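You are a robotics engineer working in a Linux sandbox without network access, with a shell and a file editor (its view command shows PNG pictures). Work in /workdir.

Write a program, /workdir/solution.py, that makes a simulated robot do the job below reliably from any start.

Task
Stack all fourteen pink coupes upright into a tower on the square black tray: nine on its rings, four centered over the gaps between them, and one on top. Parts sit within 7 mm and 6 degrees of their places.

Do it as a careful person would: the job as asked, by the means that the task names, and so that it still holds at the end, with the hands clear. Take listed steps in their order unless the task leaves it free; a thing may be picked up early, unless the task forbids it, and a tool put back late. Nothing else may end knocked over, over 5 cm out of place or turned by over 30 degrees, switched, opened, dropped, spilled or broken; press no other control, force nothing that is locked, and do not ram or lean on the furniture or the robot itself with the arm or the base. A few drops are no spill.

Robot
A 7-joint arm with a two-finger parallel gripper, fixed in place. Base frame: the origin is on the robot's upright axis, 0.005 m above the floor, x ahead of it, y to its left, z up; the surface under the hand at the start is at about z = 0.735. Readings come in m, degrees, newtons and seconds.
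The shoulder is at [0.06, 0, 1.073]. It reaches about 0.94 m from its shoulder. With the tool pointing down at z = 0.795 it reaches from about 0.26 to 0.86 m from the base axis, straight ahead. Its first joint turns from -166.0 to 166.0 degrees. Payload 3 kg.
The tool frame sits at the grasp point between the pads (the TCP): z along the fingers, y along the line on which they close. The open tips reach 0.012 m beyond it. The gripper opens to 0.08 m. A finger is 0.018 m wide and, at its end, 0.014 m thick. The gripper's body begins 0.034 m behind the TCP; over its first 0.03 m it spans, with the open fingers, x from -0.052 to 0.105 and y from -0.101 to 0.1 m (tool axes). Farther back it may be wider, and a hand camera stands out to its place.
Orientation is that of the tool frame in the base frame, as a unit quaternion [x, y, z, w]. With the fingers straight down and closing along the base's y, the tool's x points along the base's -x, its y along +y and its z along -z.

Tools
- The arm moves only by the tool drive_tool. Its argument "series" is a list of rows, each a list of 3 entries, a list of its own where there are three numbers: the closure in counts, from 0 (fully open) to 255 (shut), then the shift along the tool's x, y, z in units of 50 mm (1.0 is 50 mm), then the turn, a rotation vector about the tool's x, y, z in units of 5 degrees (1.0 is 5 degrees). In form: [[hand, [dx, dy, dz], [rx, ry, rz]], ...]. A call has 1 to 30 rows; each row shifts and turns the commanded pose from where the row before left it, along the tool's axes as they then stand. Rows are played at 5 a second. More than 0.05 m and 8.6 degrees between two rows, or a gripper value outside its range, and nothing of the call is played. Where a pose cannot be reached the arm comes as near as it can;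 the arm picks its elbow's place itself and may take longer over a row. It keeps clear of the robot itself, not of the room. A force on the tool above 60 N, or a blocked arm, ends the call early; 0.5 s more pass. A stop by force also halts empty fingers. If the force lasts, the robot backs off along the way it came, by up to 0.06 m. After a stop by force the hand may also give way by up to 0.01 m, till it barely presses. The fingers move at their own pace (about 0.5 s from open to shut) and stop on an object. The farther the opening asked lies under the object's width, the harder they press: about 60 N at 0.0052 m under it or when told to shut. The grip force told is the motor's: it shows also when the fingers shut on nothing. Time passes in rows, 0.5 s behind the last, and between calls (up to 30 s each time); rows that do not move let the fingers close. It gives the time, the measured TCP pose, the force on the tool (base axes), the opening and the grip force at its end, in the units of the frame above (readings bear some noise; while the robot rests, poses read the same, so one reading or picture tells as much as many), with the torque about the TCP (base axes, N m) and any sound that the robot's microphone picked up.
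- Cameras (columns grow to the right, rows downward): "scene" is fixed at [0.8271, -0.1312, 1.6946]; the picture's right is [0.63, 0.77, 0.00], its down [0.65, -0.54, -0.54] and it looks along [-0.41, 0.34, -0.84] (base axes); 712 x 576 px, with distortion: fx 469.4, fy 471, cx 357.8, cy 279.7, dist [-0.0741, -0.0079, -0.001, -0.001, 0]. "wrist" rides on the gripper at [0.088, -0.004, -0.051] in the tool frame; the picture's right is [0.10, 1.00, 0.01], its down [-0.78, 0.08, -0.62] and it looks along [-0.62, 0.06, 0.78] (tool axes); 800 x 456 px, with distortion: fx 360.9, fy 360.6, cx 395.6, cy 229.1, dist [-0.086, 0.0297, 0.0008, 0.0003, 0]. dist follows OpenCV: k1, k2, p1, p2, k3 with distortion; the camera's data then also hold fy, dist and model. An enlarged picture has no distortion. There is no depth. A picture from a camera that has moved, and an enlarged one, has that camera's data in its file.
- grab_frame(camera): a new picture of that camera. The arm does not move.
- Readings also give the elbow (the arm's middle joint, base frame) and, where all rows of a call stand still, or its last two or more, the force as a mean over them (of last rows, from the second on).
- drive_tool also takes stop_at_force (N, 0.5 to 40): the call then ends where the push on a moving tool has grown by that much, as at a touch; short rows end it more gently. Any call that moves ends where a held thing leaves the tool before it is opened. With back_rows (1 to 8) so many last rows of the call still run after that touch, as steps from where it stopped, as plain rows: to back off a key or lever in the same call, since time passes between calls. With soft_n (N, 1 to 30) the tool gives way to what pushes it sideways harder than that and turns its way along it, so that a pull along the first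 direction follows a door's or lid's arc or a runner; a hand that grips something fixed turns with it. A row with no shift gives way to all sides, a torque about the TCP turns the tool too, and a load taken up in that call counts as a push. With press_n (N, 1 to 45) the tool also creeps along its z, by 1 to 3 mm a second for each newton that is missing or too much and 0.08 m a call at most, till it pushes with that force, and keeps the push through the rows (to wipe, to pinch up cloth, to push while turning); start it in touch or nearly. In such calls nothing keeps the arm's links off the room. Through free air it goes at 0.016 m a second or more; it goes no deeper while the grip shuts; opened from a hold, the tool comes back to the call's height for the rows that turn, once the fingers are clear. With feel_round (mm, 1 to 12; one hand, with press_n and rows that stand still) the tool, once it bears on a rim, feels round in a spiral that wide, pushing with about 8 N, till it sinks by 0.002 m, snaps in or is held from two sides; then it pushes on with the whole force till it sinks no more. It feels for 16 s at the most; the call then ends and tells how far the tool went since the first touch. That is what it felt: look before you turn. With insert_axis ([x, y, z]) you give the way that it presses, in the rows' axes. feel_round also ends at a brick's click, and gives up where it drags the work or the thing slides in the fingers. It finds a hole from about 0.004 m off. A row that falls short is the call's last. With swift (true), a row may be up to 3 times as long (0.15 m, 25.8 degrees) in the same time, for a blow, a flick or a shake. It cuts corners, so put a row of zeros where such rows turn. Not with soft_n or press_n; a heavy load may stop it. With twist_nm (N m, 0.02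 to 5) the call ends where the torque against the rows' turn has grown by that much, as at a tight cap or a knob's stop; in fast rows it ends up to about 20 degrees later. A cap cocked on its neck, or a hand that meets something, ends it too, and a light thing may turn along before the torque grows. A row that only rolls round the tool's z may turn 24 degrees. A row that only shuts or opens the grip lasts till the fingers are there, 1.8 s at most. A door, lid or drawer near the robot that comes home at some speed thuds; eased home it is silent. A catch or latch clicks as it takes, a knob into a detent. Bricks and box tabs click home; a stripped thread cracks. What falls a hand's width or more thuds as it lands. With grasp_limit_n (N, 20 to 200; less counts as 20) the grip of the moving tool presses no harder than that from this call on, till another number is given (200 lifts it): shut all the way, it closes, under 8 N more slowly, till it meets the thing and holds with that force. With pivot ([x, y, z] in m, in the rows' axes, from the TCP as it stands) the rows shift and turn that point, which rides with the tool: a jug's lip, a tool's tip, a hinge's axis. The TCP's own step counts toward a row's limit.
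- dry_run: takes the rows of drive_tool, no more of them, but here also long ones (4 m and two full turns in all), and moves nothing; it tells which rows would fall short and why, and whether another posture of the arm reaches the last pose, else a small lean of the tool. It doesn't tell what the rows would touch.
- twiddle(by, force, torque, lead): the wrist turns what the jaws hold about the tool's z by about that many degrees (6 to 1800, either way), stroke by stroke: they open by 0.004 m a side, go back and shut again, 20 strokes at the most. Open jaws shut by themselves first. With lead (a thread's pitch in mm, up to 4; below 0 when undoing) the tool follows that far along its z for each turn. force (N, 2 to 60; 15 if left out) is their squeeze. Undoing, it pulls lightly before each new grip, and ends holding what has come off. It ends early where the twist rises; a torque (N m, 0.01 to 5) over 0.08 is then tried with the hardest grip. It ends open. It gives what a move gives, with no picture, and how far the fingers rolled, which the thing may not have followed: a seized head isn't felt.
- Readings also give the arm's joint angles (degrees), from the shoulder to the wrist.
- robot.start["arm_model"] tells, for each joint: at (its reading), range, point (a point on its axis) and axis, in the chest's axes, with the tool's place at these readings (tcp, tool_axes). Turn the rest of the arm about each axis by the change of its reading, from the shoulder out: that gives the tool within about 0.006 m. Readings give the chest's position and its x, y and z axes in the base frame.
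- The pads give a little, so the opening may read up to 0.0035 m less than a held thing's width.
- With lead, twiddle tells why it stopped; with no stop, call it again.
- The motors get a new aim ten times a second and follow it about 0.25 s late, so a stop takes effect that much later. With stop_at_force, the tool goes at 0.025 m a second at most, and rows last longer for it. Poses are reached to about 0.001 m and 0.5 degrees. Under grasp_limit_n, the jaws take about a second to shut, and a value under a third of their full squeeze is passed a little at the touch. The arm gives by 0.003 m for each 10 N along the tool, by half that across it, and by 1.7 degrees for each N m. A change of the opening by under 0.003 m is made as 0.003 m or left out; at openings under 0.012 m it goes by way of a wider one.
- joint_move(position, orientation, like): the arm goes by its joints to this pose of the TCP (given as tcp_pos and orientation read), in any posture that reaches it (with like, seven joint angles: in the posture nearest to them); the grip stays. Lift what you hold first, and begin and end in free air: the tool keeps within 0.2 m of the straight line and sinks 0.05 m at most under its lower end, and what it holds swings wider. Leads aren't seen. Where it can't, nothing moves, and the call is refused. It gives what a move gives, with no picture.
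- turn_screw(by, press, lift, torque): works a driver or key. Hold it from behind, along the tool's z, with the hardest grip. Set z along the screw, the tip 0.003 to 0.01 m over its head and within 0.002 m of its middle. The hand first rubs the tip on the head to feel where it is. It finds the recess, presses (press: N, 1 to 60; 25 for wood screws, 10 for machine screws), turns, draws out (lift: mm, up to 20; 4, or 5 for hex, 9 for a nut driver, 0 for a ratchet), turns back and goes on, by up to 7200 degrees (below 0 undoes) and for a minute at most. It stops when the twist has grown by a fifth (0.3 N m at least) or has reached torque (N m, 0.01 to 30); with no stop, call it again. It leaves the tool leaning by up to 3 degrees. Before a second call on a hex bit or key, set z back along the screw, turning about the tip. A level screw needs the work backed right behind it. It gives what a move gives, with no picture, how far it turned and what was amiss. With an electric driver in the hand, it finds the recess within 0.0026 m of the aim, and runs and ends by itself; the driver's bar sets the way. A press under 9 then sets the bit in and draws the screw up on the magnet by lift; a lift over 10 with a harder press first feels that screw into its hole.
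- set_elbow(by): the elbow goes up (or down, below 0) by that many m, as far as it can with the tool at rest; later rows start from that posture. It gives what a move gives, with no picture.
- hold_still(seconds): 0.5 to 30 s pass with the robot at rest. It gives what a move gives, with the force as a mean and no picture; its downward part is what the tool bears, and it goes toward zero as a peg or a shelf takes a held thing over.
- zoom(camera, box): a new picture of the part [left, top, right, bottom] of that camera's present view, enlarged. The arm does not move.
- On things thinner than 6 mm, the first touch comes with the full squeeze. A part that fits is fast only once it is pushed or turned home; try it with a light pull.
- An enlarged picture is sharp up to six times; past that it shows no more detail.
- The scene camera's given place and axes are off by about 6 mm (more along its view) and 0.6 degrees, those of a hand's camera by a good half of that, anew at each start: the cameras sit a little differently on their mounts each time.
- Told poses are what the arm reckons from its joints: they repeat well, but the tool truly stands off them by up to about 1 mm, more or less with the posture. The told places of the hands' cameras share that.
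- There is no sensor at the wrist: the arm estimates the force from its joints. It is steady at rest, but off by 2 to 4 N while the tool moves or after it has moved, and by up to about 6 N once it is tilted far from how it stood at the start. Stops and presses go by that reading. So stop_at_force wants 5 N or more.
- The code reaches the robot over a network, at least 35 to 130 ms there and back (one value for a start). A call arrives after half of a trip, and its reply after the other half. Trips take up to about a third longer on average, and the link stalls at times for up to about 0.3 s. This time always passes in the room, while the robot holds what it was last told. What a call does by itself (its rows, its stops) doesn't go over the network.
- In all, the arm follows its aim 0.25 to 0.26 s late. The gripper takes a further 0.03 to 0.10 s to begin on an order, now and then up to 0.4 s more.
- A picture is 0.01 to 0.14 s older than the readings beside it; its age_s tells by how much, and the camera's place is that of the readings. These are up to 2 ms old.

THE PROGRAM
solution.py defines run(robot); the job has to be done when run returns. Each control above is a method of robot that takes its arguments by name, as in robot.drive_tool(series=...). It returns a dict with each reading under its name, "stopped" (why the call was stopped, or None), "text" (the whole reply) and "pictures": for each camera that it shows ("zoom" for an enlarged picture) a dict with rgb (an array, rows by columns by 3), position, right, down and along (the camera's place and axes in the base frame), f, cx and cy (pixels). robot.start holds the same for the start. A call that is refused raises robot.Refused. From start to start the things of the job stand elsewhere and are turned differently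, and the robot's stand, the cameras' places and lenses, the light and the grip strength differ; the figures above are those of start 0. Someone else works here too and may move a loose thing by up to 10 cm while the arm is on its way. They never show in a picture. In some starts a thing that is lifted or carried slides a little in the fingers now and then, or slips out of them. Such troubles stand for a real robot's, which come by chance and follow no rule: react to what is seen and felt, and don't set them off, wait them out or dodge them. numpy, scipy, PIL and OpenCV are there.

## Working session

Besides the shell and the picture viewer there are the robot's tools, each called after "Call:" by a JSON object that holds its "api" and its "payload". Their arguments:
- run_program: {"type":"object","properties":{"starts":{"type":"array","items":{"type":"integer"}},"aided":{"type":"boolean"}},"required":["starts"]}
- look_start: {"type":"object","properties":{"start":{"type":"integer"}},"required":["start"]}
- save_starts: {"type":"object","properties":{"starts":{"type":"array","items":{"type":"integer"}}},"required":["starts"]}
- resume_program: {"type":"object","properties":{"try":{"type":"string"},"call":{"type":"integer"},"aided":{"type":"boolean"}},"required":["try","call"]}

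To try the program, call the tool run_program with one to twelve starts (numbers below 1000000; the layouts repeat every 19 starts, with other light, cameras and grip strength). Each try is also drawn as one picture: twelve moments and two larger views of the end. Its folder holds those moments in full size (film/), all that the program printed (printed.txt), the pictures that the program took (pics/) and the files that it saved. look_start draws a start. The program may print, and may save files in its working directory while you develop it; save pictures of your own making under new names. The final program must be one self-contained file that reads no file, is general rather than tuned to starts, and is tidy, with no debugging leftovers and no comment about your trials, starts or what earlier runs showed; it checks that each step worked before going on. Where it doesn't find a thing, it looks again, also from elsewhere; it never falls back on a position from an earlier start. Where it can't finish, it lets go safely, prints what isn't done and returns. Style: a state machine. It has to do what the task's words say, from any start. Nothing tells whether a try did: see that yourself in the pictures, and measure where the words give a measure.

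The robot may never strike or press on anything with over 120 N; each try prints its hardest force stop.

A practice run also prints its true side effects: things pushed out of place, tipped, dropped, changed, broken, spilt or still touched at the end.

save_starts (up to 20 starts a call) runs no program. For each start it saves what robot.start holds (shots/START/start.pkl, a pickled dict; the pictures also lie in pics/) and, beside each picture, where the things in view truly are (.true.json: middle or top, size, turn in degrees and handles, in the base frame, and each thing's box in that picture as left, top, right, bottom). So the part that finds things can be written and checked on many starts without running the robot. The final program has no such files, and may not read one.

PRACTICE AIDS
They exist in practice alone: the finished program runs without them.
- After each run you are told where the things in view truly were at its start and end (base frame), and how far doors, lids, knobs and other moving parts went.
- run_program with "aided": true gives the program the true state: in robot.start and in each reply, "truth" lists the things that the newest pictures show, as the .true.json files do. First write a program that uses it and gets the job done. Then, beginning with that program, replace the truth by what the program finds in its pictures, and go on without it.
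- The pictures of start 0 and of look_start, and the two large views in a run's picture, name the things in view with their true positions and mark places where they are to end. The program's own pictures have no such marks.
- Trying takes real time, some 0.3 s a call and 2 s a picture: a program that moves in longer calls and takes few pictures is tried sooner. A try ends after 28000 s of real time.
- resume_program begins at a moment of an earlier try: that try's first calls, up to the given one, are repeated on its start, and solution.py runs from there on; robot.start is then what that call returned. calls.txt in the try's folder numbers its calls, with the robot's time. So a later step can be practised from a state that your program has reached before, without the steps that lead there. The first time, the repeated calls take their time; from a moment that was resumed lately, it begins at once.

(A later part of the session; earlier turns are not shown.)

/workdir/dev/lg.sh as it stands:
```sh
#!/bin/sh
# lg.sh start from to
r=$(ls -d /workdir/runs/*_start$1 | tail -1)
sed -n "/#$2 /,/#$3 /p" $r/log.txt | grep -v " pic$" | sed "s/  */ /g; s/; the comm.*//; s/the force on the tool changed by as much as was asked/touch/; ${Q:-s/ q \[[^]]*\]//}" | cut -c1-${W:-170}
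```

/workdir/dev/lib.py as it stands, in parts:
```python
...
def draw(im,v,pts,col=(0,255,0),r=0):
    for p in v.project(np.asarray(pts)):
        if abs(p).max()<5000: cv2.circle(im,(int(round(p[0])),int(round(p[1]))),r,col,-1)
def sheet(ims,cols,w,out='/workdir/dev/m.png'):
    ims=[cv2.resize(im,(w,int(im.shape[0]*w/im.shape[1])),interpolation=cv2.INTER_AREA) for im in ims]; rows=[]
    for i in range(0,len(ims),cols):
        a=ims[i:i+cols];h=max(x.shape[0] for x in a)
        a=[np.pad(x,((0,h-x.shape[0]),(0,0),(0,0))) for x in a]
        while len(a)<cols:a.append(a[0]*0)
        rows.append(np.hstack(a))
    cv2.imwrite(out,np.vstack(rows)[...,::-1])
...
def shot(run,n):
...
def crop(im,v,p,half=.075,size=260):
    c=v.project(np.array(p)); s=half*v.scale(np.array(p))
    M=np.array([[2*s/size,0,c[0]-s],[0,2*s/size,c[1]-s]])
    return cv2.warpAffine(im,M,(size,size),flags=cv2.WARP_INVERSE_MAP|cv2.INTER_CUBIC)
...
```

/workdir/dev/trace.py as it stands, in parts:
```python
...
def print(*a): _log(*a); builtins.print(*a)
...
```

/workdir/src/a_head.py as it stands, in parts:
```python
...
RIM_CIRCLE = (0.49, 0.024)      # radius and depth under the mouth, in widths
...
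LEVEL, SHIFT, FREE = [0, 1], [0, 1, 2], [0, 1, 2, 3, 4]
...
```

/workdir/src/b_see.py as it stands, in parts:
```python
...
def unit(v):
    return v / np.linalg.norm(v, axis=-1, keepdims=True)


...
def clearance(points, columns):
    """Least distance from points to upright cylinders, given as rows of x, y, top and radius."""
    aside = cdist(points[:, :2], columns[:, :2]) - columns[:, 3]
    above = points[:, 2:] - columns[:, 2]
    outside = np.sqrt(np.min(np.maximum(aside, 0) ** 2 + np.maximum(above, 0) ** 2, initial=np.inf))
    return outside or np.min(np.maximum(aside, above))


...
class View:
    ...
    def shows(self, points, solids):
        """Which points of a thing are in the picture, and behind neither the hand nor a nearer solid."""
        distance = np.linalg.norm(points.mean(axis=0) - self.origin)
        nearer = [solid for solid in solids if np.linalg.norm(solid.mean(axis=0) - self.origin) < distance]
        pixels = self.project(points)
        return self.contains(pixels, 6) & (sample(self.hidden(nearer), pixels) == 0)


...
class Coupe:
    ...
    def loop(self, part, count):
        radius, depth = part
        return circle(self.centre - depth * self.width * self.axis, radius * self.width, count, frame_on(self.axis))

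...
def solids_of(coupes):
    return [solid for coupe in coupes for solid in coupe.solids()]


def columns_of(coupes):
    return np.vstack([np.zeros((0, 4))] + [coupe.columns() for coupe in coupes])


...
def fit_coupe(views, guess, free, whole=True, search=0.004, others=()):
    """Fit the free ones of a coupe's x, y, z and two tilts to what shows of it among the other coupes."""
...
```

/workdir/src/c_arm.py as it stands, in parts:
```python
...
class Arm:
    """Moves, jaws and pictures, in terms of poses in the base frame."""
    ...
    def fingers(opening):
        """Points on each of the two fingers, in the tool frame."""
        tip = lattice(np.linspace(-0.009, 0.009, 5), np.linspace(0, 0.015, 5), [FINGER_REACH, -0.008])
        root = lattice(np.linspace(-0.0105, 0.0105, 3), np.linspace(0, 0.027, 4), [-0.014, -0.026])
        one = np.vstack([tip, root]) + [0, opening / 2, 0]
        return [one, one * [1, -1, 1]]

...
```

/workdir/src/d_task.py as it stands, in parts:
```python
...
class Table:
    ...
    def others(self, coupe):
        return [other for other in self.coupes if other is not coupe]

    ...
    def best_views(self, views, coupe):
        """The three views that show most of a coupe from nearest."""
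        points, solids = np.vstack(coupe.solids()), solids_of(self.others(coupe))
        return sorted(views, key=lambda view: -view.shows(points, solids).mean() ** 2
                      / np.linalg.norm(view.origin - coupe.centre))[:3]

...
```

```bash
cd /workdir; sed -n 330,560p src/b_see.py; cat src/c_arm.py
```

```text
    return x[:6], tray_of(x)


@dataclass(eq=False)
class Coupe:
    """A coupe's pose and size, and the share of its outline that a fit found."""
    centre: np.ndarray
    axis: np.ndarray
    width: float
    share: float = 0.0

    @property
    def foot(self):
        return self.centre - HEIGHT_PER_WIDTH * self.width * self.axis

    @property
    def upright(self):
        return tilt_of(self.axis) < 4

    def shifted(self, by):
        return replace(self, centre=self.centre + by)

    def out_of(self, position, axes):
        """From the frame of a tool at that pose to the base frame."""
        return replace(self, centre=position + axes @ self.centre, axis=axes @ self.axis)

    def into(self, position, axes):
        """From the base frame to that of a tool at that pose."""
        return replace(self, centre=(self.centre - position) @ axes, axis=self.axis @ axes)

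    def distance(self, other):
        return np.linalg.norm(self.centre - other.centre)

    def carries(self, other):
        """Whether the other stands or lies on its mouth."""
        ends = np.array([other.foot, other.centre])
        return (other.centre[2] > self.centre[2] + 0.25 * self.width and self.upright
                and np.any(flat_distance(ends, self.centre) < 0.88 * self.width))

    def loop(self, part, count):
        radius, depth = part
        return circle(self.centre - depth * self.width * self.axis, radius * self.width, count, frame_on(self.axis))

    def solids(self, count=16):
        """Points on its bowl, its stem and its foot."""
        ring = circle(0, 1, count, frame_on(self.axis))
        return [self.centre + self.width * np.vstack([radius * ring - depth * self.axis for radius, depth in parts])
                for parts in (BOWL, STEM, FOOT)]

    def columns(self):
        """Upright cylinders that cover it."""
        if self.upright:
            return np.array([[*self.centre, self.width / 2]])
        points = np.vstack(self.solids())
        return np.column_stack([points, np.full(len(points), 0.003)])


def likeliest(fits):
    return max(fits, key=lambda fit: fit.share)


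def solids_of(coupes):
    return [solid for coupe in coupes for solid in coupe.solids()]


def columns_of(coupes):
    return np.vstack([np.zeros((0, 4))] + [coupe.columns() for coupe in coupes])


def outline(view, coupe, whole, solids):
    """A coupe's gold rim, and the edges of its bowl and foot, as loops with the parts of them that show."""
    bowl, stem, foot = coupe.solids(48)
    rim = coupe.loop(RIM_CIRCLE, 72)
    toward = view.origin - rim
    facing = (toward @ coupe.axis > 0) | (np.sum(toward * (rim - coupe.centre), axis=1) > 0)
    yield rim, facing & view.shows(rim, [foot, *solids]), view.gold, 0.003, 0.06
    for solid, other in ((bowl, foot), (foot, bowl)) if whole else ():
        loop = view.contour(solid, 72)
        yield loop, view.shows(loop, [other, stem, *solids]), view.edge, 0.0012, 0.03


def fit_coupe(views, guess, free, whole=True, search=0.004, others=()):
    """Fit the free ones of a coupe's x, y, z and two tilts to what shows of it among the other coupes."""
    coupe = guess
    solids = solids_of(other for other in others if other.distance(guess) < 0.2)
    for reach in (search, search / 2, 0.0015):
        parts = [(view, loop, shown, *trace(view, image, loop, width, reach, least))
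                 for view in views for loop, shown, image, width, least in outline(view, coupe, whole, solids)]
        shown, found, across, good = (np.concatenate(column) for column in list(zip(*parts))[2:])
        slack = np.repeat([max(0.0005 * view.scale(coupe.centre), 0.8) for view, *_ in parts], 72)
        good &= shown
        if good.sum() < 12:
            return replace(guess, share=0.0)
        hinges = frame_on(coupe.axis)[:, :2] / coupe.width

        def misses(x):
            turn = Rotation.from_rotvec(hinges @ x[3:]).as_matrix()
            pixels = [view.project((loop - coupe.centre) @ turn.T + coupe.centre + x[:3]) for view, loop, *_ in parts]
            return np.sum((np.vstack(pixels) - found) * across, axis=1) / slack

        x = np.zeros(5)
        start = misses(x)
        slope = np.column_stack([(misses(1e-5 * e) - start) / 1e-5 for e in np.eye(5)[free]])
        for softness in (4, 2, 1, 1):
            weight = good / (1 + ((start + slope @ x[free]) / softness) ** 2)
            x[free] = np.linalg.lstsq(slope * weight[:, None], -start * weight, rcond=1e-3)[0]
        x = np.clip(x, -0.012, 0.012)
        good &= np.abs(misses(x)) < 1.5
        coupe = Coupe(coupe.centre + x[:3], Rotation.from_rotvec(hinges @ x[3:]).apply(coupe.axis), coupe.width)
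    return replace(coupe, share=good.sum() / max(shown.sum(), len(shown) / (3 if whole else 2)))


def fit_held(view, hold, position, axes, aside):
    """Fit a coupe that was held like this by a tool at that pose, and may have swung, sunk or slid that far aside."""
    slides = lattice(np.arange(-aside, aside + 0.001, 0.006), [0], np.arange(-0.004, 0.017, 0.004))
    fits = [fit_coupe([view], hold.out_of(position, axes), FREE, search=0.002)]
    for swing in (0, 8, -8, 16, -16, 24, -24):
        guess = hold.out_of(position, axes @ Rotation.from_euler("Y", swing, degrees=True).as_matrix())
        fits += [fit_coupe([view], guess.shifted(axes @ slide), FREE) for slide in slides]
        if likeliest(fits).share > 2 * FOUND:
            break
    best = max(fits, key=lambda fit: fit.share - 30 * min(hold.distance(fit.into(position, axes)), 0.004))
    return fit_coupe([view], best, FREE, search=0.002)


def find_upright(view, centre, reach, width):
    """What look like the rims of upright coupes near the level plane through a point."""
    radius = RIM_CIRCLE[0] * width
    plan = Plan(view, centre, reach, 0.0015)
    lines = plan.lines(view.gold, 0.005, 0.25)
    score = (plan.round_mean(lines, radius - 0.0005, radius + 0.0005)
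             - plan.round_mean(lines, 0.3 * radius, 0.75 * radius))
    fits = [fit_coupe([view], Coupe(plan.points[tuple(cell)], UP, width), LEVEL, whole=False)
            for cell in plan.peaks(score, 0.6 * radius, 0.15)[:20]]
    return [fit for fit in fits if fit.share > 0.3]


def palette(views, masks, blur=1):
    """How common each tint is in the masked parts of the views."""
    count = np.bincount(np.concatenate([view.tint[mask] for view, mask in zip(views, masks)]), minlength=4096)
    return gaussian_filter(count.reshape(64, 64) / max(count.sum(), 1), blur).ravel()


def rated(views, ratings, hidden):
    """For each view, a map of the rating of each pixel's tint, with 0 in and next to the hidden parts."""
    return [np.float32(ratings)[view.tint] * (cv2.dilate(mask, np.ones((5, 5))) == 0)
            for view, mask in zip(views, hidden)]


def pinkness(views, coupes):
    """For each view, how like the known coupes' colour its pixels are: 1 if alike, -2 if not."""
    hidden = [view.hidden(solids_of(coupes)) for view in views]
    pink = palette(views, [mask > view.hidden() for view, mask in zip(views, hidden)], blur=2)
    other = palette(views, [mask == 0 for mask in hidden])
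    return rated(views, 3 * pink / (pink + other + 1e-6) - 2, hidden)


def agreement(views, maps, points):
    """The mean over the views of their maps at some points, drawn toward zero where few views see them."""
    total, count = np.zeros(points.shape[:-1]), np.ones(points.shape[:-1])
    for view, image in zip(views, maps):
        pixels = view.project(points)
        values = sample(image, pixels) * view.contains(pixels)
        total += values
        count += values != 0
    return total / count


def find_strays(views, known, grid, width):
    """Rough poses, at any tilt, of coupes that would explain the pink that the known ones do not."""
    maps = pinkness(views, known)
    mass = gaussian_filter(np.maximum(agreement(views, maps, grid), 0), 1.2)
    tops = (mass == maximum_filter(mass, 5)) & (mass > 0.2)
    heights = np.linspace(-1, 1, 250)[:, None]
    tilted = np.sqrt(1 - heights ** 2) * bearing(137.5 * np.arange(250)) + heights * UP
    resting = np.vstack([UP, unit(bearing(np.arange(0, 360, 6)) + LYING_SLOPE * UP)])
    shape = np.vstack(Coupe(0.2 * width * UP, UP, width).solids(6))
    floor, nudges, strays = grid[..., 2].min(), lattice(*[(-1, 0, 1)] * 3), []
    for axes, highest in ((resting, floor + 0.003), (-UP[None], floor + 0.003), (tilted, np.inf)):
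        frames = np.array([frame_on(axis).T for axis in axes])
        limits = np.array([floor - 0.005, highest]) - (shape @ frames)[..., 2].min(axis=1, keepdims=True)
        cores = shape * [0.8, 0.8, 1.0] @ frames
        for middle in grid[tops][np.argsort(-mass[tops])][:8]:
            for nudge in (0.008, 0.004, 0.002):
                middles = np.repeat(middle + nudge * nudges[:, None], len(axes), axis=1)
                middles[..., 2] = np.clip(middles[..., 2], *limits.T)
                scores = agreement(views, maps, middles[:, :, None] + cores).mean(axis=2)
                best = np.unravel_index(scores.argmax(), scores.shape)
                middle, axis = middles[best], axes[best[1]]
            if scores[best] > 0:
                strays.append(Coupe(middle + 0.2 * width * axis, axis, width, scores[best] / 3))
    return strays


def find_clutter(views, known, bare, spots):
    """The tops of things that stand on the spots, told by a colour unlike that of the bare patches."""
    hidden = [cv2.dilate(view.hidden(solids_of(known)), np.ones((7, 7))) for view in views]
    plain = palette(views, [view.hidden(bare) > mask for view, mask in zip(views, hidden)])
    maps = rated(views, np.where(plain < 5e-4, 1, -2), hidden)
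    feet = spots[sum(agreement([view], [image], spots + 0.01 * UP) > 0 for view, image in zip(views, maps)) > 0]
    heights = np.arange(0.02, 0.15, 0.01)[:, None]
    filled = agreement(views, maps, feet + heights[..., None] * UP) > 0.7
    return (feet + np.max(heights * filled, axis=0)[:, None] * UP)[filled.any(axis=0)]


def find_posts(views, spots):
    """Those of the spots over which views from different sides agree on a tall upright edge."""
    votes, voters, sides = np.zeros(len(spots)), np.zeros(len(spots)), np.zeros_like(spots)
    for view in views:
        sideways = np.cross(UP, unit(at_level(spots - view.origin)))
        hidden = view.hidden()
        edges, count = np.zeros(len(spots)), np.zeros(len(spots))
        for height in np.linspace(0.05, 0.17, 13):
            points = spots + height * UP
            pixels = view.project(points)
            steps = [1.5 * unit(view.project(points + 0.001 * way) - pixels + 1e-9) for way in (sideways, UP)]
            across, along = (np.linalg.norm(sample(view.logs, pixels + step) - sample(view.logs, pixels - step),
                                            axis=-1) for step in steps)
            seen = view.contains(pixels) & (sample(hidden, pixels) == 0)
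            edges += seen * np.clip((across - 1.5 * along) / 0.12, 0, 1)
            count += seen
        voting = count >= 7
        votes += voting * np.log(0.02 + edges / np.maximum(count, 1))
        voters += voting
        sides += voting[:, None] * bearing(2 * azimuth(sideways.T))
    return spots[(np.linalg.norm(sides, axis=1) < 0.95 * voters) & (votes - 0.5 > voters * np.log(0.55))]


# --------------------------------------------------------------------- arm

class Arm:
    """Moves, jaws and pictures, in terms of poses in the base frame."""

    def __init__(self, robot):
        self.robot = robot
        self.closure = 0
        self.mount = np.zeros(6)
        self.note(robot.start)
        model = robot.start["arm_model"]
        joints = np.array(model["point"])
        self.shoulder = joints[1] + robot.start["chest position"]
        self.span = np.linalg.norm(joints[3] - joints[1]) + np.linalg.norm(joints[5] - joints[3])
        hand = np.array(model["tcp"]) - joints[5]
        self.hand_length = abs(hand @ model["axis"][6])
        self.hand_offset = np.sqrt(hand @ hand - self.hand_length ** 2)
        camera = robot.start["pictures"]["wrist"]
        self.eye = (camera["position"] - self.position) @ self.axes
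        self.gaze = camera["along"] @ self.axes

    def note(self, reply):
        self.reply = reply
        self.position = np.array(reply["tcp_pos"], float)
        self.axes = Rotation.from_quat(reply["orientation"]).as_matrix()
        self.opening = reply["opening"]

    @property
    def holding(self):
        return self.opening > 0.002 and self.reply["gripper_force"] > 5

    def direction(self, position):
        return azimuth(position - self.shoulder)

    def twist(self, position, axes):
        return wrap(azimuth(axes[:, 1]) - 90 - self.direction(position), sum(TWIST_RANGE) / 2 - 180)

    def flange(self, position, axes):
        """From the shoulder to the back end of the hand."""
        return position - self.hand_length * axes[:, 2] - self.shoulder

    def overreach(self, position, axes):
        flange = self.flange(position, axes)
        along = flange @ axes[:, 2]
        stretch = np.hypot(along, np.linalg.norm(flange - along * axes[:, 2]) - self.hand_offset)
        return max(stretch - self.span + 0.012, 0)

    def reaches(self, position, axes):
        return not self.overreach(position, axes) and TWIST_RANGE[0] <= self.twist(position, axes) <= TWIST_RANGE[1]

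    def within_reach(self, position, axes):
        """The pose, drawn toward the shoulder if it lies too far out."""
        return position - 1.2 * self.overreach(position, axes) * bearing(self.direction(position)), axes

    @staticmethod
    def fingers(opening):
        """Points on each of the two fingers, in the tool frame."""
        tip = lattice(np.linspace(-0.009, 0.009, 5), np.linspace(0, 0.015, 5), [FINGER_REACH, -0.008])
        root = lattice(np.linspace(-0.0105, 0.0105, 3), np.linspace(0, 0.027, 4), [-0.014, -0.026])
        one = np.vstack([tip, root]) + [0, opening / 2, 0]
        return [one, one * [1, -1, 1]]

    @cached_property
    def body(self):
        """Points on the gripper's body, its camera and the wrist, in the tool frame."""
        x, y, z = self.eye
        return np.vstack([lattice(np.linspace(-0.032, 0.032, 5), np.linspace(-0.104, 0.104, 15), [-0.036, -0.1]),
                          lattice([-0.052], [-0.025, 0, 0.025], [-0.034, -0.1]),
                          lattice(np.linspace(0.04, x + 0.022, 6), y + np.linspace(-0.026, 0.026, 4),
                                  [z + 0.017, -0.09]),
                          *(circle(-behind * UP, radius, 36) for radius, behind in WRIST)])

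    def path(self, start, end, step, turn=8):
        """Poses along the straight way between two, the hand turning within its range of twist."""
        yaws = [self.twist(*pose) + self.direction(pose[0]) for pose in (start, end)]
        leans = [Rotation.from_matrix(attitude(yaw).T @ pose[1]).as_rotvec(degrees=True)
                 for yaw, pose in zip(yaws, (start, end))]
        angle = abs(yaws[1] - yaws[0]) + np.linalg.norm(leans[1] - leans[0])
        count = int(max(np.linalg.norm(end[0] - start[0]) / step, angle / turn)) + 1
        for share in np.arange(1, count + 1) / count:
            position, yaw, lean = (a + share * (b - a) for a, b in ((start[0], end[0]), yaws, leans))
            yield position, attitude(yaw) @ Rotation.from_rotvec(lean, degrees=True).as_matrix()

    def rows(self, legs, turn=8):
        """Rows along straight legs, each given as its end position, end axes and longest step."""
        poses = [(self.position, self.axes)]
        for *end, step in legs:
            poses += list(self.path(poses[-1], end, step, turn))
        return [[self.closure, ((after - position) @ axes / 0.05).tolist(),
                 (Rotation.from_matrix(axes.T @ turned).as_rotvec(degrees=True) / 5).tolist()]
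                for (position, axes), (after, turned) in zip(poses, poses[1:])]

    def can_follow(self, *poses):
        """Whether the joints allow the way through these poses."""
        rows = self.rows([(*pose, 0.2) for pose in poses], turn=25)
        return "every row is in reach" in self.robot.dry_run(series=rows)["text"]

    def still(self, count):
        return [[self.closure, [0, 0, 0], [0, 0, 0]]] * count

    def move(self, *legs, **options):
        """Follow the legs and come to rest; tells whether the tool got there unstopped."""
        rows = self.rows(legs) + self.still(1)
        for first in range(0, len(rows), 30):
            self.note(self.robot.drive_tool(series=rows[first:first + 30], **options))
            if self.reply["stopped"] or "out of reach" in self.reply["text"]:
                break
        return not self.reply["stopped"] and np.linalg.norm(self.position - legs[-1][0]) < 0.006

    def rise(self, by, step=0.025, **options):
        return self.move((self.position + by * UP, self.axes, step), **options)

    def feel(self, position, axes, step=0.002, expected=-np.inf):
        """Creep toward a pose; tells whether something stopped the tool.

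        The force estimate is noisy, so a touch counts only at the expected height or when it repeats."""
        last = np.inf
        for _ in range(5):
            self.move((position, axes, step), stop_at_force=TOUCH_FORCE)
            if "as was asked" not in (self.reply["stopped"] or ""):
                break
            if self.position[2] < expected + 0.002 or self.position[2] > last - 0.0015:
                break
            last, step = self.position[2], min(step, 0.002)
        return bool(self.reply["stopped"])

    def aim_jaws(self, opening):
        """Set the opening that the following rows ask for."""
        self.closure = int(np.clip(round(255 * (1 - opening / 0.08)), 0, 255))

    def set_jaws(self, opening):
        self.aim_jaws(opening)
        self.note(self.robot.drive_tool(series=self.still(1), grasp_limit_n=GRIP_FORCE))

    def straighten(self, height):
        """Undo the roll that the upper arm gathers over many moves, with the tool at least that high."""
        if abs(self.reply["joint angles"][2]) <= 35:
            return
        if self.position[2] < height:
            self.rise(height - self.position[2])
        angles = self.reply["joint angles"]
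        like = [self.direction(self.position), 0, 0, angles[3], 0, angles[5], -self.twist(self.position, self.axes)]
        try:
            self.note(self.robot.joint_move(position=self.reply["tcp_pos"], orientation=self.reply["orientation"],
                                            like=[float(angle) for angle in like]))
        except self.robot.Refused:
            print("The arm cannot change its posture here and keeps it.")

    def viewpoint(self, target, height, twist=0.0, lean=0.0):
        """A tool pose at that height from which the hand camera looks at the target."""
        axes = attitude(self.direction(target) + twist, lean)
        eye, gaze = axes @ self.eye, axes @ self.gaze
        return self.within_reach(target - gaze * (target[2] - height - eye[2]) / gaze[2] - eye, axes)

    def look(self, load=()):
        """A picture from the hand, which knows what the fingers and their load hide."""
        hand = [solid @ self.axes.T + self.position for solid in self.fingers(self.opening) + list(load)]
        return View(self.robot.grab_frame(camera="wrist")["pictures"]["wrist"], self.mount, hand)

    def overview(self):
        return View(self.robot.grab_frame(camera="scene")["pictures"]["scene"])
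```

```bash
cd /workdir; grep -n -E "STOCK" runs/027_start84/log.txt | cut -c1-40 | sed -n 3,6p; n=$(grep -n STOCK runs/027_start84/log.txt | sed -n 4p | cut -d: -f1); sed -n "$((n-18)),$((n))p" runs/027_start84/log.txt | grep -E "pic|STOCK" | sed 's/  */ /g' | tr '|' '\n'; cat dev/lib.py; cat dev/pv.py
```

```text
405:  STOCK 14 changed False cpu 3.3 [73
557:  STOCK 14 changed False cpu 2.8 [83
849:  STOCK 14 changed False cpu 3.1 [83
995:  STOCK 14 changed True cpu 2.2 [830
 #301 pic
 #303 pic
 #305 pic
 #307 pic
 #309 pic
 #311 pic
 #314 pic
 STOCK 14 changed False cpu 2.8 [830.9 208.5 817.3] t0 s0.70
[494.8 508.9 817.3] t0 s0.62
[530.5 553.4 817.3] t0 s0.70
[541.3 472.7 817.3] t0 s0.42
[459.6 463.6 817.3] t0 s0.47
[485. 588.2 817.3] t0 s0.63
[575. 518.3 817.3] t0 s0.57
[415. 499.6 817.3] t0 s0.53
[503.7 428.6 817.3] t0 s0.53
[492.1 551. 888. ] t0 s0.76
[534.6 514.4 888. ] t0 s0.67
[456. 506.4 888. ] t0 s0.74
[500.3 469. 888. ] t0 s0.62
[450.1 546.3 817.1] t4 s0.51
import glob,pickle,sys,time,os
for f in ('a_head','b_see','c_arm','d_task'): exec(compile(open(f'/workdir/src/{f}.py').read(),f,'exec'))
np.set_printoptions(precision=2,suppress=True,linewidth=200)
def load(f,mount=np.zeros(6)):
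    d=pickle.load(open(f,'rb')); c=d['cam']
    if c['rgb'].ndim<3: c['rgb']=cv2.imdecode(c['rgb'],1)[...,::-1].copy()
    v=View(c,mount); v.rgb=c['rgb']; v.d=d
    v.cs=np.array([[*t['centre'][:2],t['centre'][2]+t['size'][2]/2] for t in d.get('truth') or [] if t['name']=='tasting coupe'])
    return v
RUNS=sorted(glob.glob('/workdir/runs/00[34]_*'))
R8=sorted(glob.glob('/workdir/runs/008_*'))
def draw(im,v,pts,col=(0,255,0),r=0):
    for p in v.project(np.asarray(pts)):
        if abs(p).max()<5000: cv2.circle(im,(int(round(p[0])),int(round(p[1]))),r,col,-1)
def sheet(ims,cols,w,out='/workdir/dev/m.png'):
    ims=[cv2.resize(im,(w,int(im.shape[0]*w/im.shape[1])),interpolation=cv2.INTER_AREA) for im in ims]; rows=[]
    for i in range(0,len(ims),cols):
        a=ims[i:i+cols];h=max(x.shape[0] for x in a)
        a=[np.pad(x,((0,h-x.shape[0]),(0,0),(0,0))) for x in a]
        while len(a)<cols:a.append(a[0]*0)
        rows.append(np.hstack(a))
    cv2.imwrite(out,np.vstack(rows)[...,::-1])
def rd(run): return sorted(glob.glob(f'/workdir/runs/*_start{run}'))[-1] if isinstance(run,int) else run
def shot(run,n):
    run=rd(run); d=pickle.load(open(f'{run}/v{n:03d}.pkl','rb')); c=d['cam']
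    pngs=sorted(glob.glob(run+'/pics/*.png'),key=lambda f:int(os.path.basename(f).split('_')[0])); pngs=pngs[len(pngs)-len(shots(run))-2*('ERRS' in open(run+'/log.txt').read()):]
    c['rgb']=cv2.imread(pngs[shots(run).index(n)])[...,::-1].copy()
    hold=d['hold'] and Coupe(*d['hold'])
    hand=[s@d['R'].T+d['p'] for s in Arm.fingers(d['opening'])+(hold.solids() if hold else [])]
    v=View(c,d['mount'],hand) if d['camera']=='wrist' else View(c); v.rgb=c['rgb']; v.d=d; v.n=n; v.hold=hold; v.target=d['target'] and Coupe(*d['target'])
    if d['tray']:
        v.table=Table(Tray(*d['tray'])); v.table.coupes=[Coupe(*c) for c in d['coupes']]
    return v
def shots(run,*states):
    run=rd(run)
    return [int(os.path.basename(f)[1:-4]) for f in sorted(glob.glob(run+'/v*.pkl'),key=lambda f:(len(f),f)) if not states or pickle.load(open(f,'rb'))['state'] in states]
def fallen_sets():
    out=[]
    for s in (26,31,32):
        r=f'/workdir/runs/008_start{s}'; mount,tc,yaw,pitch=pickle.load(open(r+'/cal.pkl','rb'))
        vs=[load(f,mount) for f in sorted(glob.glob(r+'/f*_after.pkl'))]
        for v in vs: v.hand=[x@v.d['R'].T+v.d['p'] for x in Arm.fingers(.08)]
        out.append((r,vs,Table(Tray(tc,yaw,pitch))))
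    for r,a in (('/workdir/runs/010_start13',247),('/workdir/runs/010_start10',345)):
        vs=[shot(r,n) for n in [n for n in shots(r,'survey') if n>a][:7]]; out.append((r,vs,vs[0].table))
    return out
def truths(vs):
    T={}
    for v in vs:
        for t in v.d['truth']:
            if t['name']=='tasting coupe' and all(np.linalg.norm(np.array(k)-t['centre'])>.01 for k in T): T[tuple(t['centre'])]=t
    return list(T.values())
def crop(im,v,p,half=.075,size=260):
    c=v.project(np.array(p)); s=half*v.scale(np.array(p))
    M=np.array([[2*s/size,0,c[0]-s],[0,2*s/size,c[1]-s]])
    return cv2.warpAffine(im,M,(size,size),flags=cv2.WARP_INVERSE_MAP|cv2.INTER_CUBIC)
import functools
shots=functools.cache(shots)
from lib import *
# pv.py cols width start:n,n,n ...
ims=[]
for a in sys.argv[3:]:
    run,ns=a.split(':'); run=int(run); S=shots(run)
    for n in ns.split(','):
        n=min(k for k in S if k>=int(n)); v=shot(run,n); im=v.rgb.copy(); cv2.putText(im,f'{run}#{n} {v.d["state"]}',(5,25),0,.8,(0,255,0),2); ims.append(im); c=v.hold.out_of(v.d['p'],v.d['R']) if v.hold else v.target
        for s in c.solids(32) if c else (): draw(im,v,v.contour(s,40),(0,0,255),2)
sheet(ims,int(sys.argv[1]),int(sys.argv[2]))
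```

```bash
cd /workdir/dev; cat > t40.py <<'E'
from lib import *
vs=[shot(84,n) for n in (301,303,305,307,309,311,314)]
t=vs[0].table
for c in t.coupes: c.share=.6
c=min(t.coupes,key=lambda c:np.linalg.norm(c.centre-[.45,.545,.817]))
ims=[]
for v in t.best_views(vs,c):
    rim=c.loop(RIM_CIRCLE,36); s=v.shows(rim,solids_of(t.others(c)))
    f=fit_coupe([v],c,LEVEL,whole=False); g=fit_coupe([v],c,LEVEL,whole=False,others=t.others(c)); h=fit_coupe([v],c,LEVEL,others=t.others(c))
    print(v.n,unit(v.origin-c.centre)[2],s.mean(),[(x.share,(x.centre-c.centre)*1000) for x in (f,g,h)])
    im=v.rgb.copy(); draw(im,v,rim[s]); ims.append(crop(im,v,c.centre,.06,400))
sheet(ims,3,400)
E
OMP_NUM_THREADS=1 python t40.py
```

```text
311 0.8457488443541715 0.8055555555555556 [(np.float64(0.2222222222222222), array([-0.49,  0.82,  0.  ])), (np.float64(0.27586206896551724), array([-0.49,  0.82,  0.  ])), (np.float64(0.32142857142857145), array([-0.63, -0.53,  0.  ]))]
309 0.8643494965345713 0.5833333333333334 [(np.float64(0.2638888888888889), array([0.88, 1.2 , 0.  ])), (np.float64(0.4523809523809524), array([0.88, 1.2 , 0.  ])), (np.float64(0.48936170212765956), array([ 0.63, -0.1 ,  0.  ]))]
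307 0.8372858453756732 0.4444444444444444 [(np.float64(0.3888888888888889), array([0.52, 1.83, 0.  ])), (np.float64(0.75), array([0.53, 1.79, 0.  ])), (np.float64(0.6805555555555556), array([0.37, 2.06, 0.  ]))]
```

View /workdir/dev/m.png

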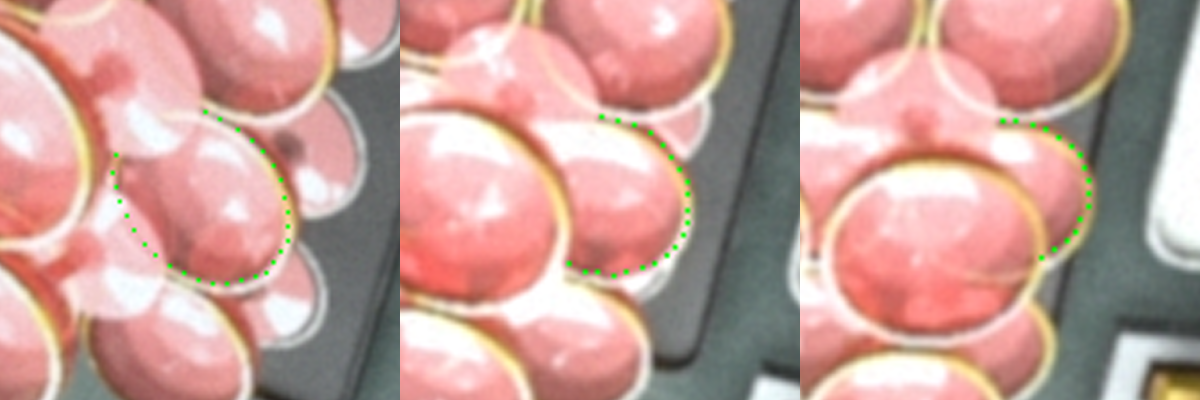

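```bash
cd /workdir/dev; python st.py 85 88 | cut -c1-200
```

```text
== 027_start85
44 INJECT row 9 of 12
46 CARRY->RECOVER #46 drive t85 [521. 433.3 928.2] F [-0.3, 0.4, 0.9] op 0.0 4.3 injected
85 INJECT row 6 of 14
87 CARRY->RECOVER #87 drive t150 [448.8 539.2 928.1] F [0.0, -1.1, 0.0] op 0.0 3.3 injected
320 coupe [0.566, 0.435, 0.854] 29
322 coupe [0.561, 0.416, 0.841] 64
323 coupe [0.562, 0.407, 0.829] 88
341 STOCK 13 changed True cpu 11.6 
355 STOCK 13 changed True cpu 19.4 
369 STOCK 13 changed False cpu 25.1 
375 parking cpu 0.4 ([403.2 618. 813.6] t0 s0.65, None, slant 0 twist -16 lean 0)
393 parking cpu 0.4 ([649.1 247.7 813.6] t0 s0.70, None, slant 0 twist 22 lean 0)
411 parking cpu 0.3 ([322.4 621.3 813.6] t0 s0.70, None, slant 0 twist -22 lean 0)
424 coupe [0.563, 0.409, 0.817] 73
424 coupe [0.612, 0.417, 0.777] 4
424 coupe [0.578, 0.473, 0.777] 4
426 coupe [0.566, 0.411, 0.811] 41
426 coupe [0.579, 0.474, 0.778] 7
428 GRASP->RECOVER #428 drive t758 [610.8 419.7 819.5] F [0.9, 0.0, 0.6] op 0.0707 0.1 stopped in row 4: the force on the tool changed by as much as was asked
429 coupe [0.568, 0.415, 0.802] 10
444 STOCK 14 changed True cpu 4.4 [565. 421.2 839.4] t10 s0.61
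444 next_pick cpu 0.9 ([565. 421.2 839.4] t10 s0.61, None, slant 0 twist 78 lean 10)
450 parking cpu 0.2 ([641.7 179.8 813.6] t0 s0.70, None, slant 0 twist 28 lean 0)
450 coupe [0.577, 0.341, 0.763] 90
452 HOLD [ 1.5 -0.1 -5.3] [-0.4 0. ] 0.94
455 HOLD [ 0.4 0.1 -5. ] [-0. 0.] 0.86
463 CONTRADICTED->RECOVER CONTRADICTED
479 STOCK 14 changed True cpu 11.9 [582.9 302.9 763.9] t89 s0.68
485 parking cpu 0.3 ([710.7 205.8 813.6] t0 s0.68, None, slant 0 twist -3 lean 0)
513 next_pick cpu 0.3 ([582.9 302.9 763.9] t89 s0.68, None, slant 96 twist 69 lean 8)
519 laying cpu 0.0 ([790. 78.2 766.9] t86 s0.00, None, slant 96 twist -0 lean 10)
528 coupe [0.829, 0.084, 0.766] 86
546 STOCK 14 changed True cpu 11.9 [790.7 80.3 768.4] t86 s0.82
595 STOCK 14 changed False cpu 14.6 [790.6 80.4 768.6] t86 s0.82
678 STOCK 14 changed False cpu 13.0 [791.2 80.1 767.8] t86 s0.81
683 next_pick cpu 0.8 ([791.2 80.1 767.8] t86 s0.81, None, slant 40 twist 180 lean 46)
690 parking cpu 0.4 ([403.2 618. 813.6] t0 s0.65, None, slant 40 twist -16 lean 40)
693 HOLD [-0.3 -0.4 -6. ] [-35.6 0.4] 0.83
697 HOLD [-0.8 -0.8 -5.8] [-35.8 -0.2] 0.75
717 next_pick cpu 0.0 None
732 next_pick cpu 0.0 None
== 027_start88
129 INJECT row 8 of 14
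131 CARRY->RECOVER #131 drive t234 [416.8 578.3 939. ] F [0.8, 0.2, 1.3] op 0.0 14.7 injected
188 CARRY->RECOVER #188 drive t326 [734.9 155.5 917.8] F [1.2, -0.5, -1.0] op 0.0399 0.1 stopped in row 5: the held thing left the tool
228 coupe [0.732, 0.149, 0.778] 86
229 CARRY->RECOVER #229 drive t391 [670.1 90.3 938.4] F [1.8, 0.1, 1.6] op 0.0369 0.1 stopped in row 6: the held thing left the tool
229 coupe [0.701, 0.147, 0.778] 86
230 coupe [0.698, 0.147, 0.778] 86
245 STOCK 14 changed True cpu 12.4 [692. 186.9 781.4] t86 s0.74
277 STOCK 14 changed False cpu 12.8 [691.9 186.7 781.1] t86 s0.77
297 INJECT row 11 of 18
297 coupe [0.416, 0.57, 0.775] 84
299 CARRY->RECOVER #299 drive t525 [ 448.4 537.5 1013.2] F [1.6, 1.0, 2.1] op 0.0 12.5 injected
315 STOCK 14 changed True cpu 12.4 [692.4 186.8 780.8] t86 s0.80|[440.9 541.5 778.2] t85 s0.59
317 next_pick cpu 0.7 ([440.9 541.5 778.2] t85 s0.59, None, slant 112 twist 71 lean 27)
323 laying cpu 0.1 ([617.5 291.5 779.7] t110 s0.00, None, slant 112 twist -2 lean 2)
331 coupe [0.651, 0.305, 0.778] 87
349 STOCK 14 changed True cpu 13.1 [615.7 288.5 778.1] t87 s0.82|[691.8 186.8 781.5] t86 s0.81
368 next_pick cpu 0.6 ([211. 849.1 827.7] t0 s0.59, None, slant 32 twist -30 lean 32)
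375 parking cpu 0.4 ([380.3 671.2 827.7] t0 s0.55, None, slant 32 twist -14 lean 32)
377 HOLD [-3.4 -1.1 -5.4] [-30.3 -1. ] 0.83
380 HOLD [-0.9 -0.7 -7.1] [-29.3 -0.5] 0.79
401 STOCK 14 changed True cpu 12.9 [615.8 288.4 778.4] t87 s0.83|[692.1 186.8 781.4] t86 s0.82
425 next_pick cpu 1.2 ([615.8 288.4 778.4] t87 s0.83, None, slant 40 twist 179 lean 47)
433 parking cpu 0.4 ([644.1 304. 827.7] t0 s0.58, None, slant 40 twist 23 lean 40)
436 HOLD [-0.7 0.5 -6.3] [-35.1 0.6] 0.92
439 HOLD [-0.7 0.3 -6.2] [-35.2 0.4] 0.76
461 STOCK 14 changed True cpu 12.5 [691.4 186.8 782.9] t86 s0.80
493 STOCK 14 changed False cpu 11.3 [691.6 186.8 782.2] t86 s0.80
507 next_pick cpu 1.7 ([691.6 186.8 782.2] t86 s0.80, None, slant 88 twist 81 lean 2)
513 laying cpu 0.2 ([275. 661.8 779.7] t86 s0.00, None, slant 88 twist 83 lean 2)
522 coupe [0.313, 0.646, 0.778] 86
523 coupe [0.317, 0.648, 0.778] 86
540 STOCK 14 changed True cpu 11.6 [279.6 665.7 781.2] t86 s0.77
544 next_pick cpu 0.7 ([279.6 665.7 781.2] t86 s0.77, None, slant 40 twist 82 lean 46)
551 parking cpu 0.4 ([644.1 304. 827.7] t0 s0.58, None, slant 40 twist 23 lean 40)
551 coupe [0.285, 0.682, 0.787] 71
552 CARRY->RECOVER #552 drive t952 [285.5 663.1 969.3] F [0.8, 0.0, 0.1] op 0.0354 0.2 stopped in row 9: the held thing left the tool
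552 coupe [0.282, 0.686, 0.778] 86
569 STOCK 14 changed True cpu 12.6 [252.3 711.9 779.6] t88 s0.79
574 next_pick cpu 0.8 ([252.3 711.9 779.6] t88 s0.79, None, slant 48 twist 63 lean 41)
581 parking cpu 0.3 ([380.3 671.2 827.7] t0 s0.55, None, slant 48 twist -24 lean 48)
584 HOLD [-0.7 0.6 -6.8] [-39.8 1.1] 0.77
584 SET_DOWN->CARRY HOLD [-0.7 0.6 -6.8] [-39.8 1.1] 0.77
585 parking cpu 0.4 ([611.1 246.3 827.7] t0 s0.70, None, slant 44 twist 25 lean 44)
587 HOLD [-0.9 0.7 -6.7] [-39.9 1.3] 0.76
591 HOLD [-0.7 0.7 -6.5] [-39.9 1.1] 0.87
603 coupe [0.642, 0.249, 0.78] 89
604 CARRY->RECOVER #604 drive t1043 [609.6 245.3 958.3] F [1.0, 0.2, 0.8] op 0.0402 0.0 stopped in row 6: the held thing left the tool
604 coupe [0.64, 0.261, 0.778] 86
622 STOCK 14 changed True cpu 11.8 [677.8 263.8 781.3] t86 s0.73
628 next_pick cpu 1.2 ([677.8 263.8 781.3] t86 s0.73, None, slant 88 twist -21 lean 2)
634 laying cpu 0.3 ([275. 661.8 779.7] t86 s0.00, None, slant 88 twist 83 lean 2)
643 coupe [0.31, 0.641, 0.778] 87
661 STOCK 14 changed True cpu 11.9 [274.3 659.1 779.1] t87 s0.84
665 next_pick cpu 0.8 ([274.3 659.1 779.1] t87 s0.84, None, slant 40 twist 81 lean 47)
672 parking cpu 0.4 ([380.3 671.2 827.7] t0 s0.55, None, slant 40 twist -24 lean 40)
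675 HOLD [-0.5 0.3 -5.3] [-35.3 -0. ] 0.80
678 HOLD [-1. 0.5 -5. ] [-35.3 0. ] 0.83
698 next_pick cpu 0.0 None
713 next_pick cpu 0.0 None
```

```bash
cd /workdir/dev; ./lg.sh 85 305 326; python pv.py 3 530 85:313,317,321
```

```text
 fit [479.7 442.2 889.6] t0 s0.77 d [0.7 0.1 0. ]
 fit [477.5 438.6 914.2] t0 s0.32 d [-1.6 -3.5 4.5]
CHOOSE
 #306 dry every row is in reach
 #307 dry every row is in reach
 seating cpu 0.0 ('[512.8 390.4 889.6] t0 s0.00', (-0.5, -0.5, 1), 'slant 16 twist 39 lean 16')
 next_pick cpu 0.2 ('[251.5 815.1 813.6] t0 s0.68', None, 'slant 16 twist -12 lean 16')
APPROACH
 #308 drive t525 [250.9 815.1 887.6] F [-0.5, -0.8, 1.0] op 0.0704 0.1 
 fit [251.4 814.6 813.6] t0 s0.70 d [-0.1 -0.5 0. ]
 #310 drive t528 [251.4 814. 833.8] F [0.2, -0.4, 0.2] op 0.0704 0.1 
 fit [251.4 814.5 813.6] t0 s0.73 d [ 0. -0.1 0. ]
GRASP
 #312 drive t531 [251.7 814.6 809.2] F [-0.6, -0.2, 0.7] op 0.0704 0.1 
 #313 drive t533 [251.3 814.7 809.4] F [0.6, -1.4, 0.3] op 0.0568 17.3 
CARRY
 #314 dry every row is in reach
 seating cpu 0.1 ('[512.8 390.4 889.6] t0 s0.00', (-0.5, -0.5, 1), 'slant 16 twist 39 lean 16')
 #315 drive t539 [511.6 390. 987.7] F [-0.4, 0.2, 0.8] op 0.0568 17.2 
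SET_DOWN
 HOLD [ 1. -0.3 -6.5] [-15.2 -0. ] 0.81
 #317 drive t540 [511.9 393.4 987.5] F [-1.4, -2.0, 0.5] op 0.0568 17.1 
 #318 drive t544 [514. 392.8 908.4] F [0.7, 0.1, 1.8] op 0.0568 16.8 
 HOLD [ 0.1 -0.3 -5.9] [-15. 0.] 0.77
 #320 drive t545 [512.7 393. 908.5] F [-0.1, -1.5, 0.5] op 0.0568 17.2 
 TRUE tasting coupe [0.566, 0.435, 0.854] 29
 TRUE tasting coupe [0.61, 0.418, 0.775] 0
 #321 drive t549 [513.1 391.7 884.4] F [-0.7, -0.3, 1.4] op 0.0568 16.6 stopped in row 15: touch
RELEASE
 #322 drive t550 [513.1 391.6 884.5] F [-0.7, -0.3, 1.0] op 0.067 0.0 
 TRUE tasting coupe [0.506, 0.379, 0.851] 0
 TRUE tasting coupe [0.561, 0.416, 0.841] 64
 TRUE tasting coupe [0.575, 0.471, 0.775] 0
 #323 drive t551 [512.7 391.6 881.1] F [-1.5, -1.5, 1.1] op 0.067 0.0 
 TRUE tasting coupe [0.562, 0.407, 0.829] 88
 #324 drive t553 [513.2 391.8 904.4] F [-0.4, -0.2, 0.0] op 0.067 0.1 
 fit [510.7 392.6 889.6] t0 s0.24 d [-2.1 2.2 0. ]
 fit [512.8 393.9 906.8] t0 s0.34 d [ 0.1 3.5 -2.8]
SURVEY
 #326 drive t556 [ 513.5 391.2 1108.1] F [0.7, -1.4, -0.9] op 0.067 0.1 
```

View /workdir/dev/m.png

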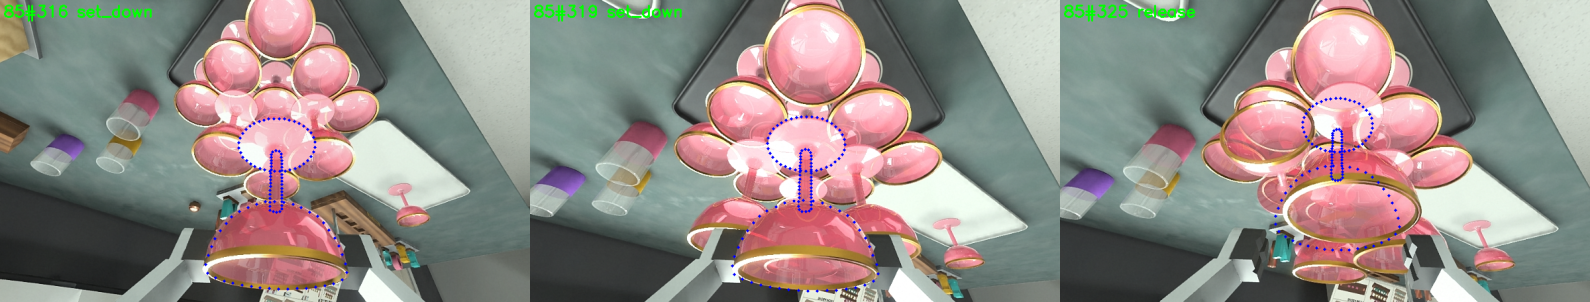

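```bash
cd /workdir/dev; grep "TRUE tasting" ../runs/027_start85/log.txt | grep "0\.85[0-9]\]" | head -5; cat > t41.py <<'E'
from lib import *
v=shot(85,319); t=v.table; p,R=v.d['p'],v.d['R']
for c in t.coupes:
    if c.centre[2]>.88: print(c.centre*1000, ((c.centre-[.5131,.3917,.8844])@R)*1000)
for dz in (.02,.015,.01,.005,0,-.003):
    P=np.array([.5131,.3917+dz/.024*.0013,.8844+dz])
    print(dz,[round(1000*clearance(f@R.T+P,columns_of(t.coupes)),1) for f in Arm.fingers(.0568)+Arm.fingers(.067)])
print((v.told_origin-p)@R)
w=shot(85,325)
ims=[]
for x in (v,w):
    im=x.rgb.copy()
    for f in Arm.fingers(x.d['opening']): draw(im,x,f@x.d['R'].T+x.d['p'],(0,255,0),1)
    ims.append(im[60:,130:650])
sheet(ims,2,800)
E
OMP_NUM_THREADS=1 python t41.py
```

```text
  TRUE tasting coupe [0.531, 0.475, 0.851] 0
  TRUE tasting coupe [0.565, 0.423, 0.851] 0
  TRUE tasting coupe [0.48, 0.442, 0.851] 0
  TRUE tasting coupe [0.566, 0.435, 0.854] 29
  TRUE tasting coupe [0.506, 0.379, 0.851] 0
[530.69 475.57 889.65] [-84.04  -2.52  17.38]
[564.93 423.69 889.65] [-40.57 -45.38   5.67]
[479.75 442.23 889.65] [-43.71  41.74   6.34]
0.02 [np.float64(5.7), np.float64(5.3), np.float64(5.7), np.float64(5.2)]
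0.015 [np.float64(2.0), np.float64(0.6), np.float64(1.9), np.float64(0.6)]
0.01 [np.float64(2.2), np.float64(-1.0), np.float64(2.2), np.float64(-1.0)]
0.005 [np.float64(2.5), np.float64(-0.7), np.float64(2.4), np.float64(-0.8)]
0 [np.float64(2.7), np.float64(-0.5), np.float64(2.7), np.float64(-0.5)]
-0.003 [np.float64(2.9), np.float64(-0.3), np.float64(2.9), np.float64(-0.4)]
[ 0.09  0.   -0.05]
```

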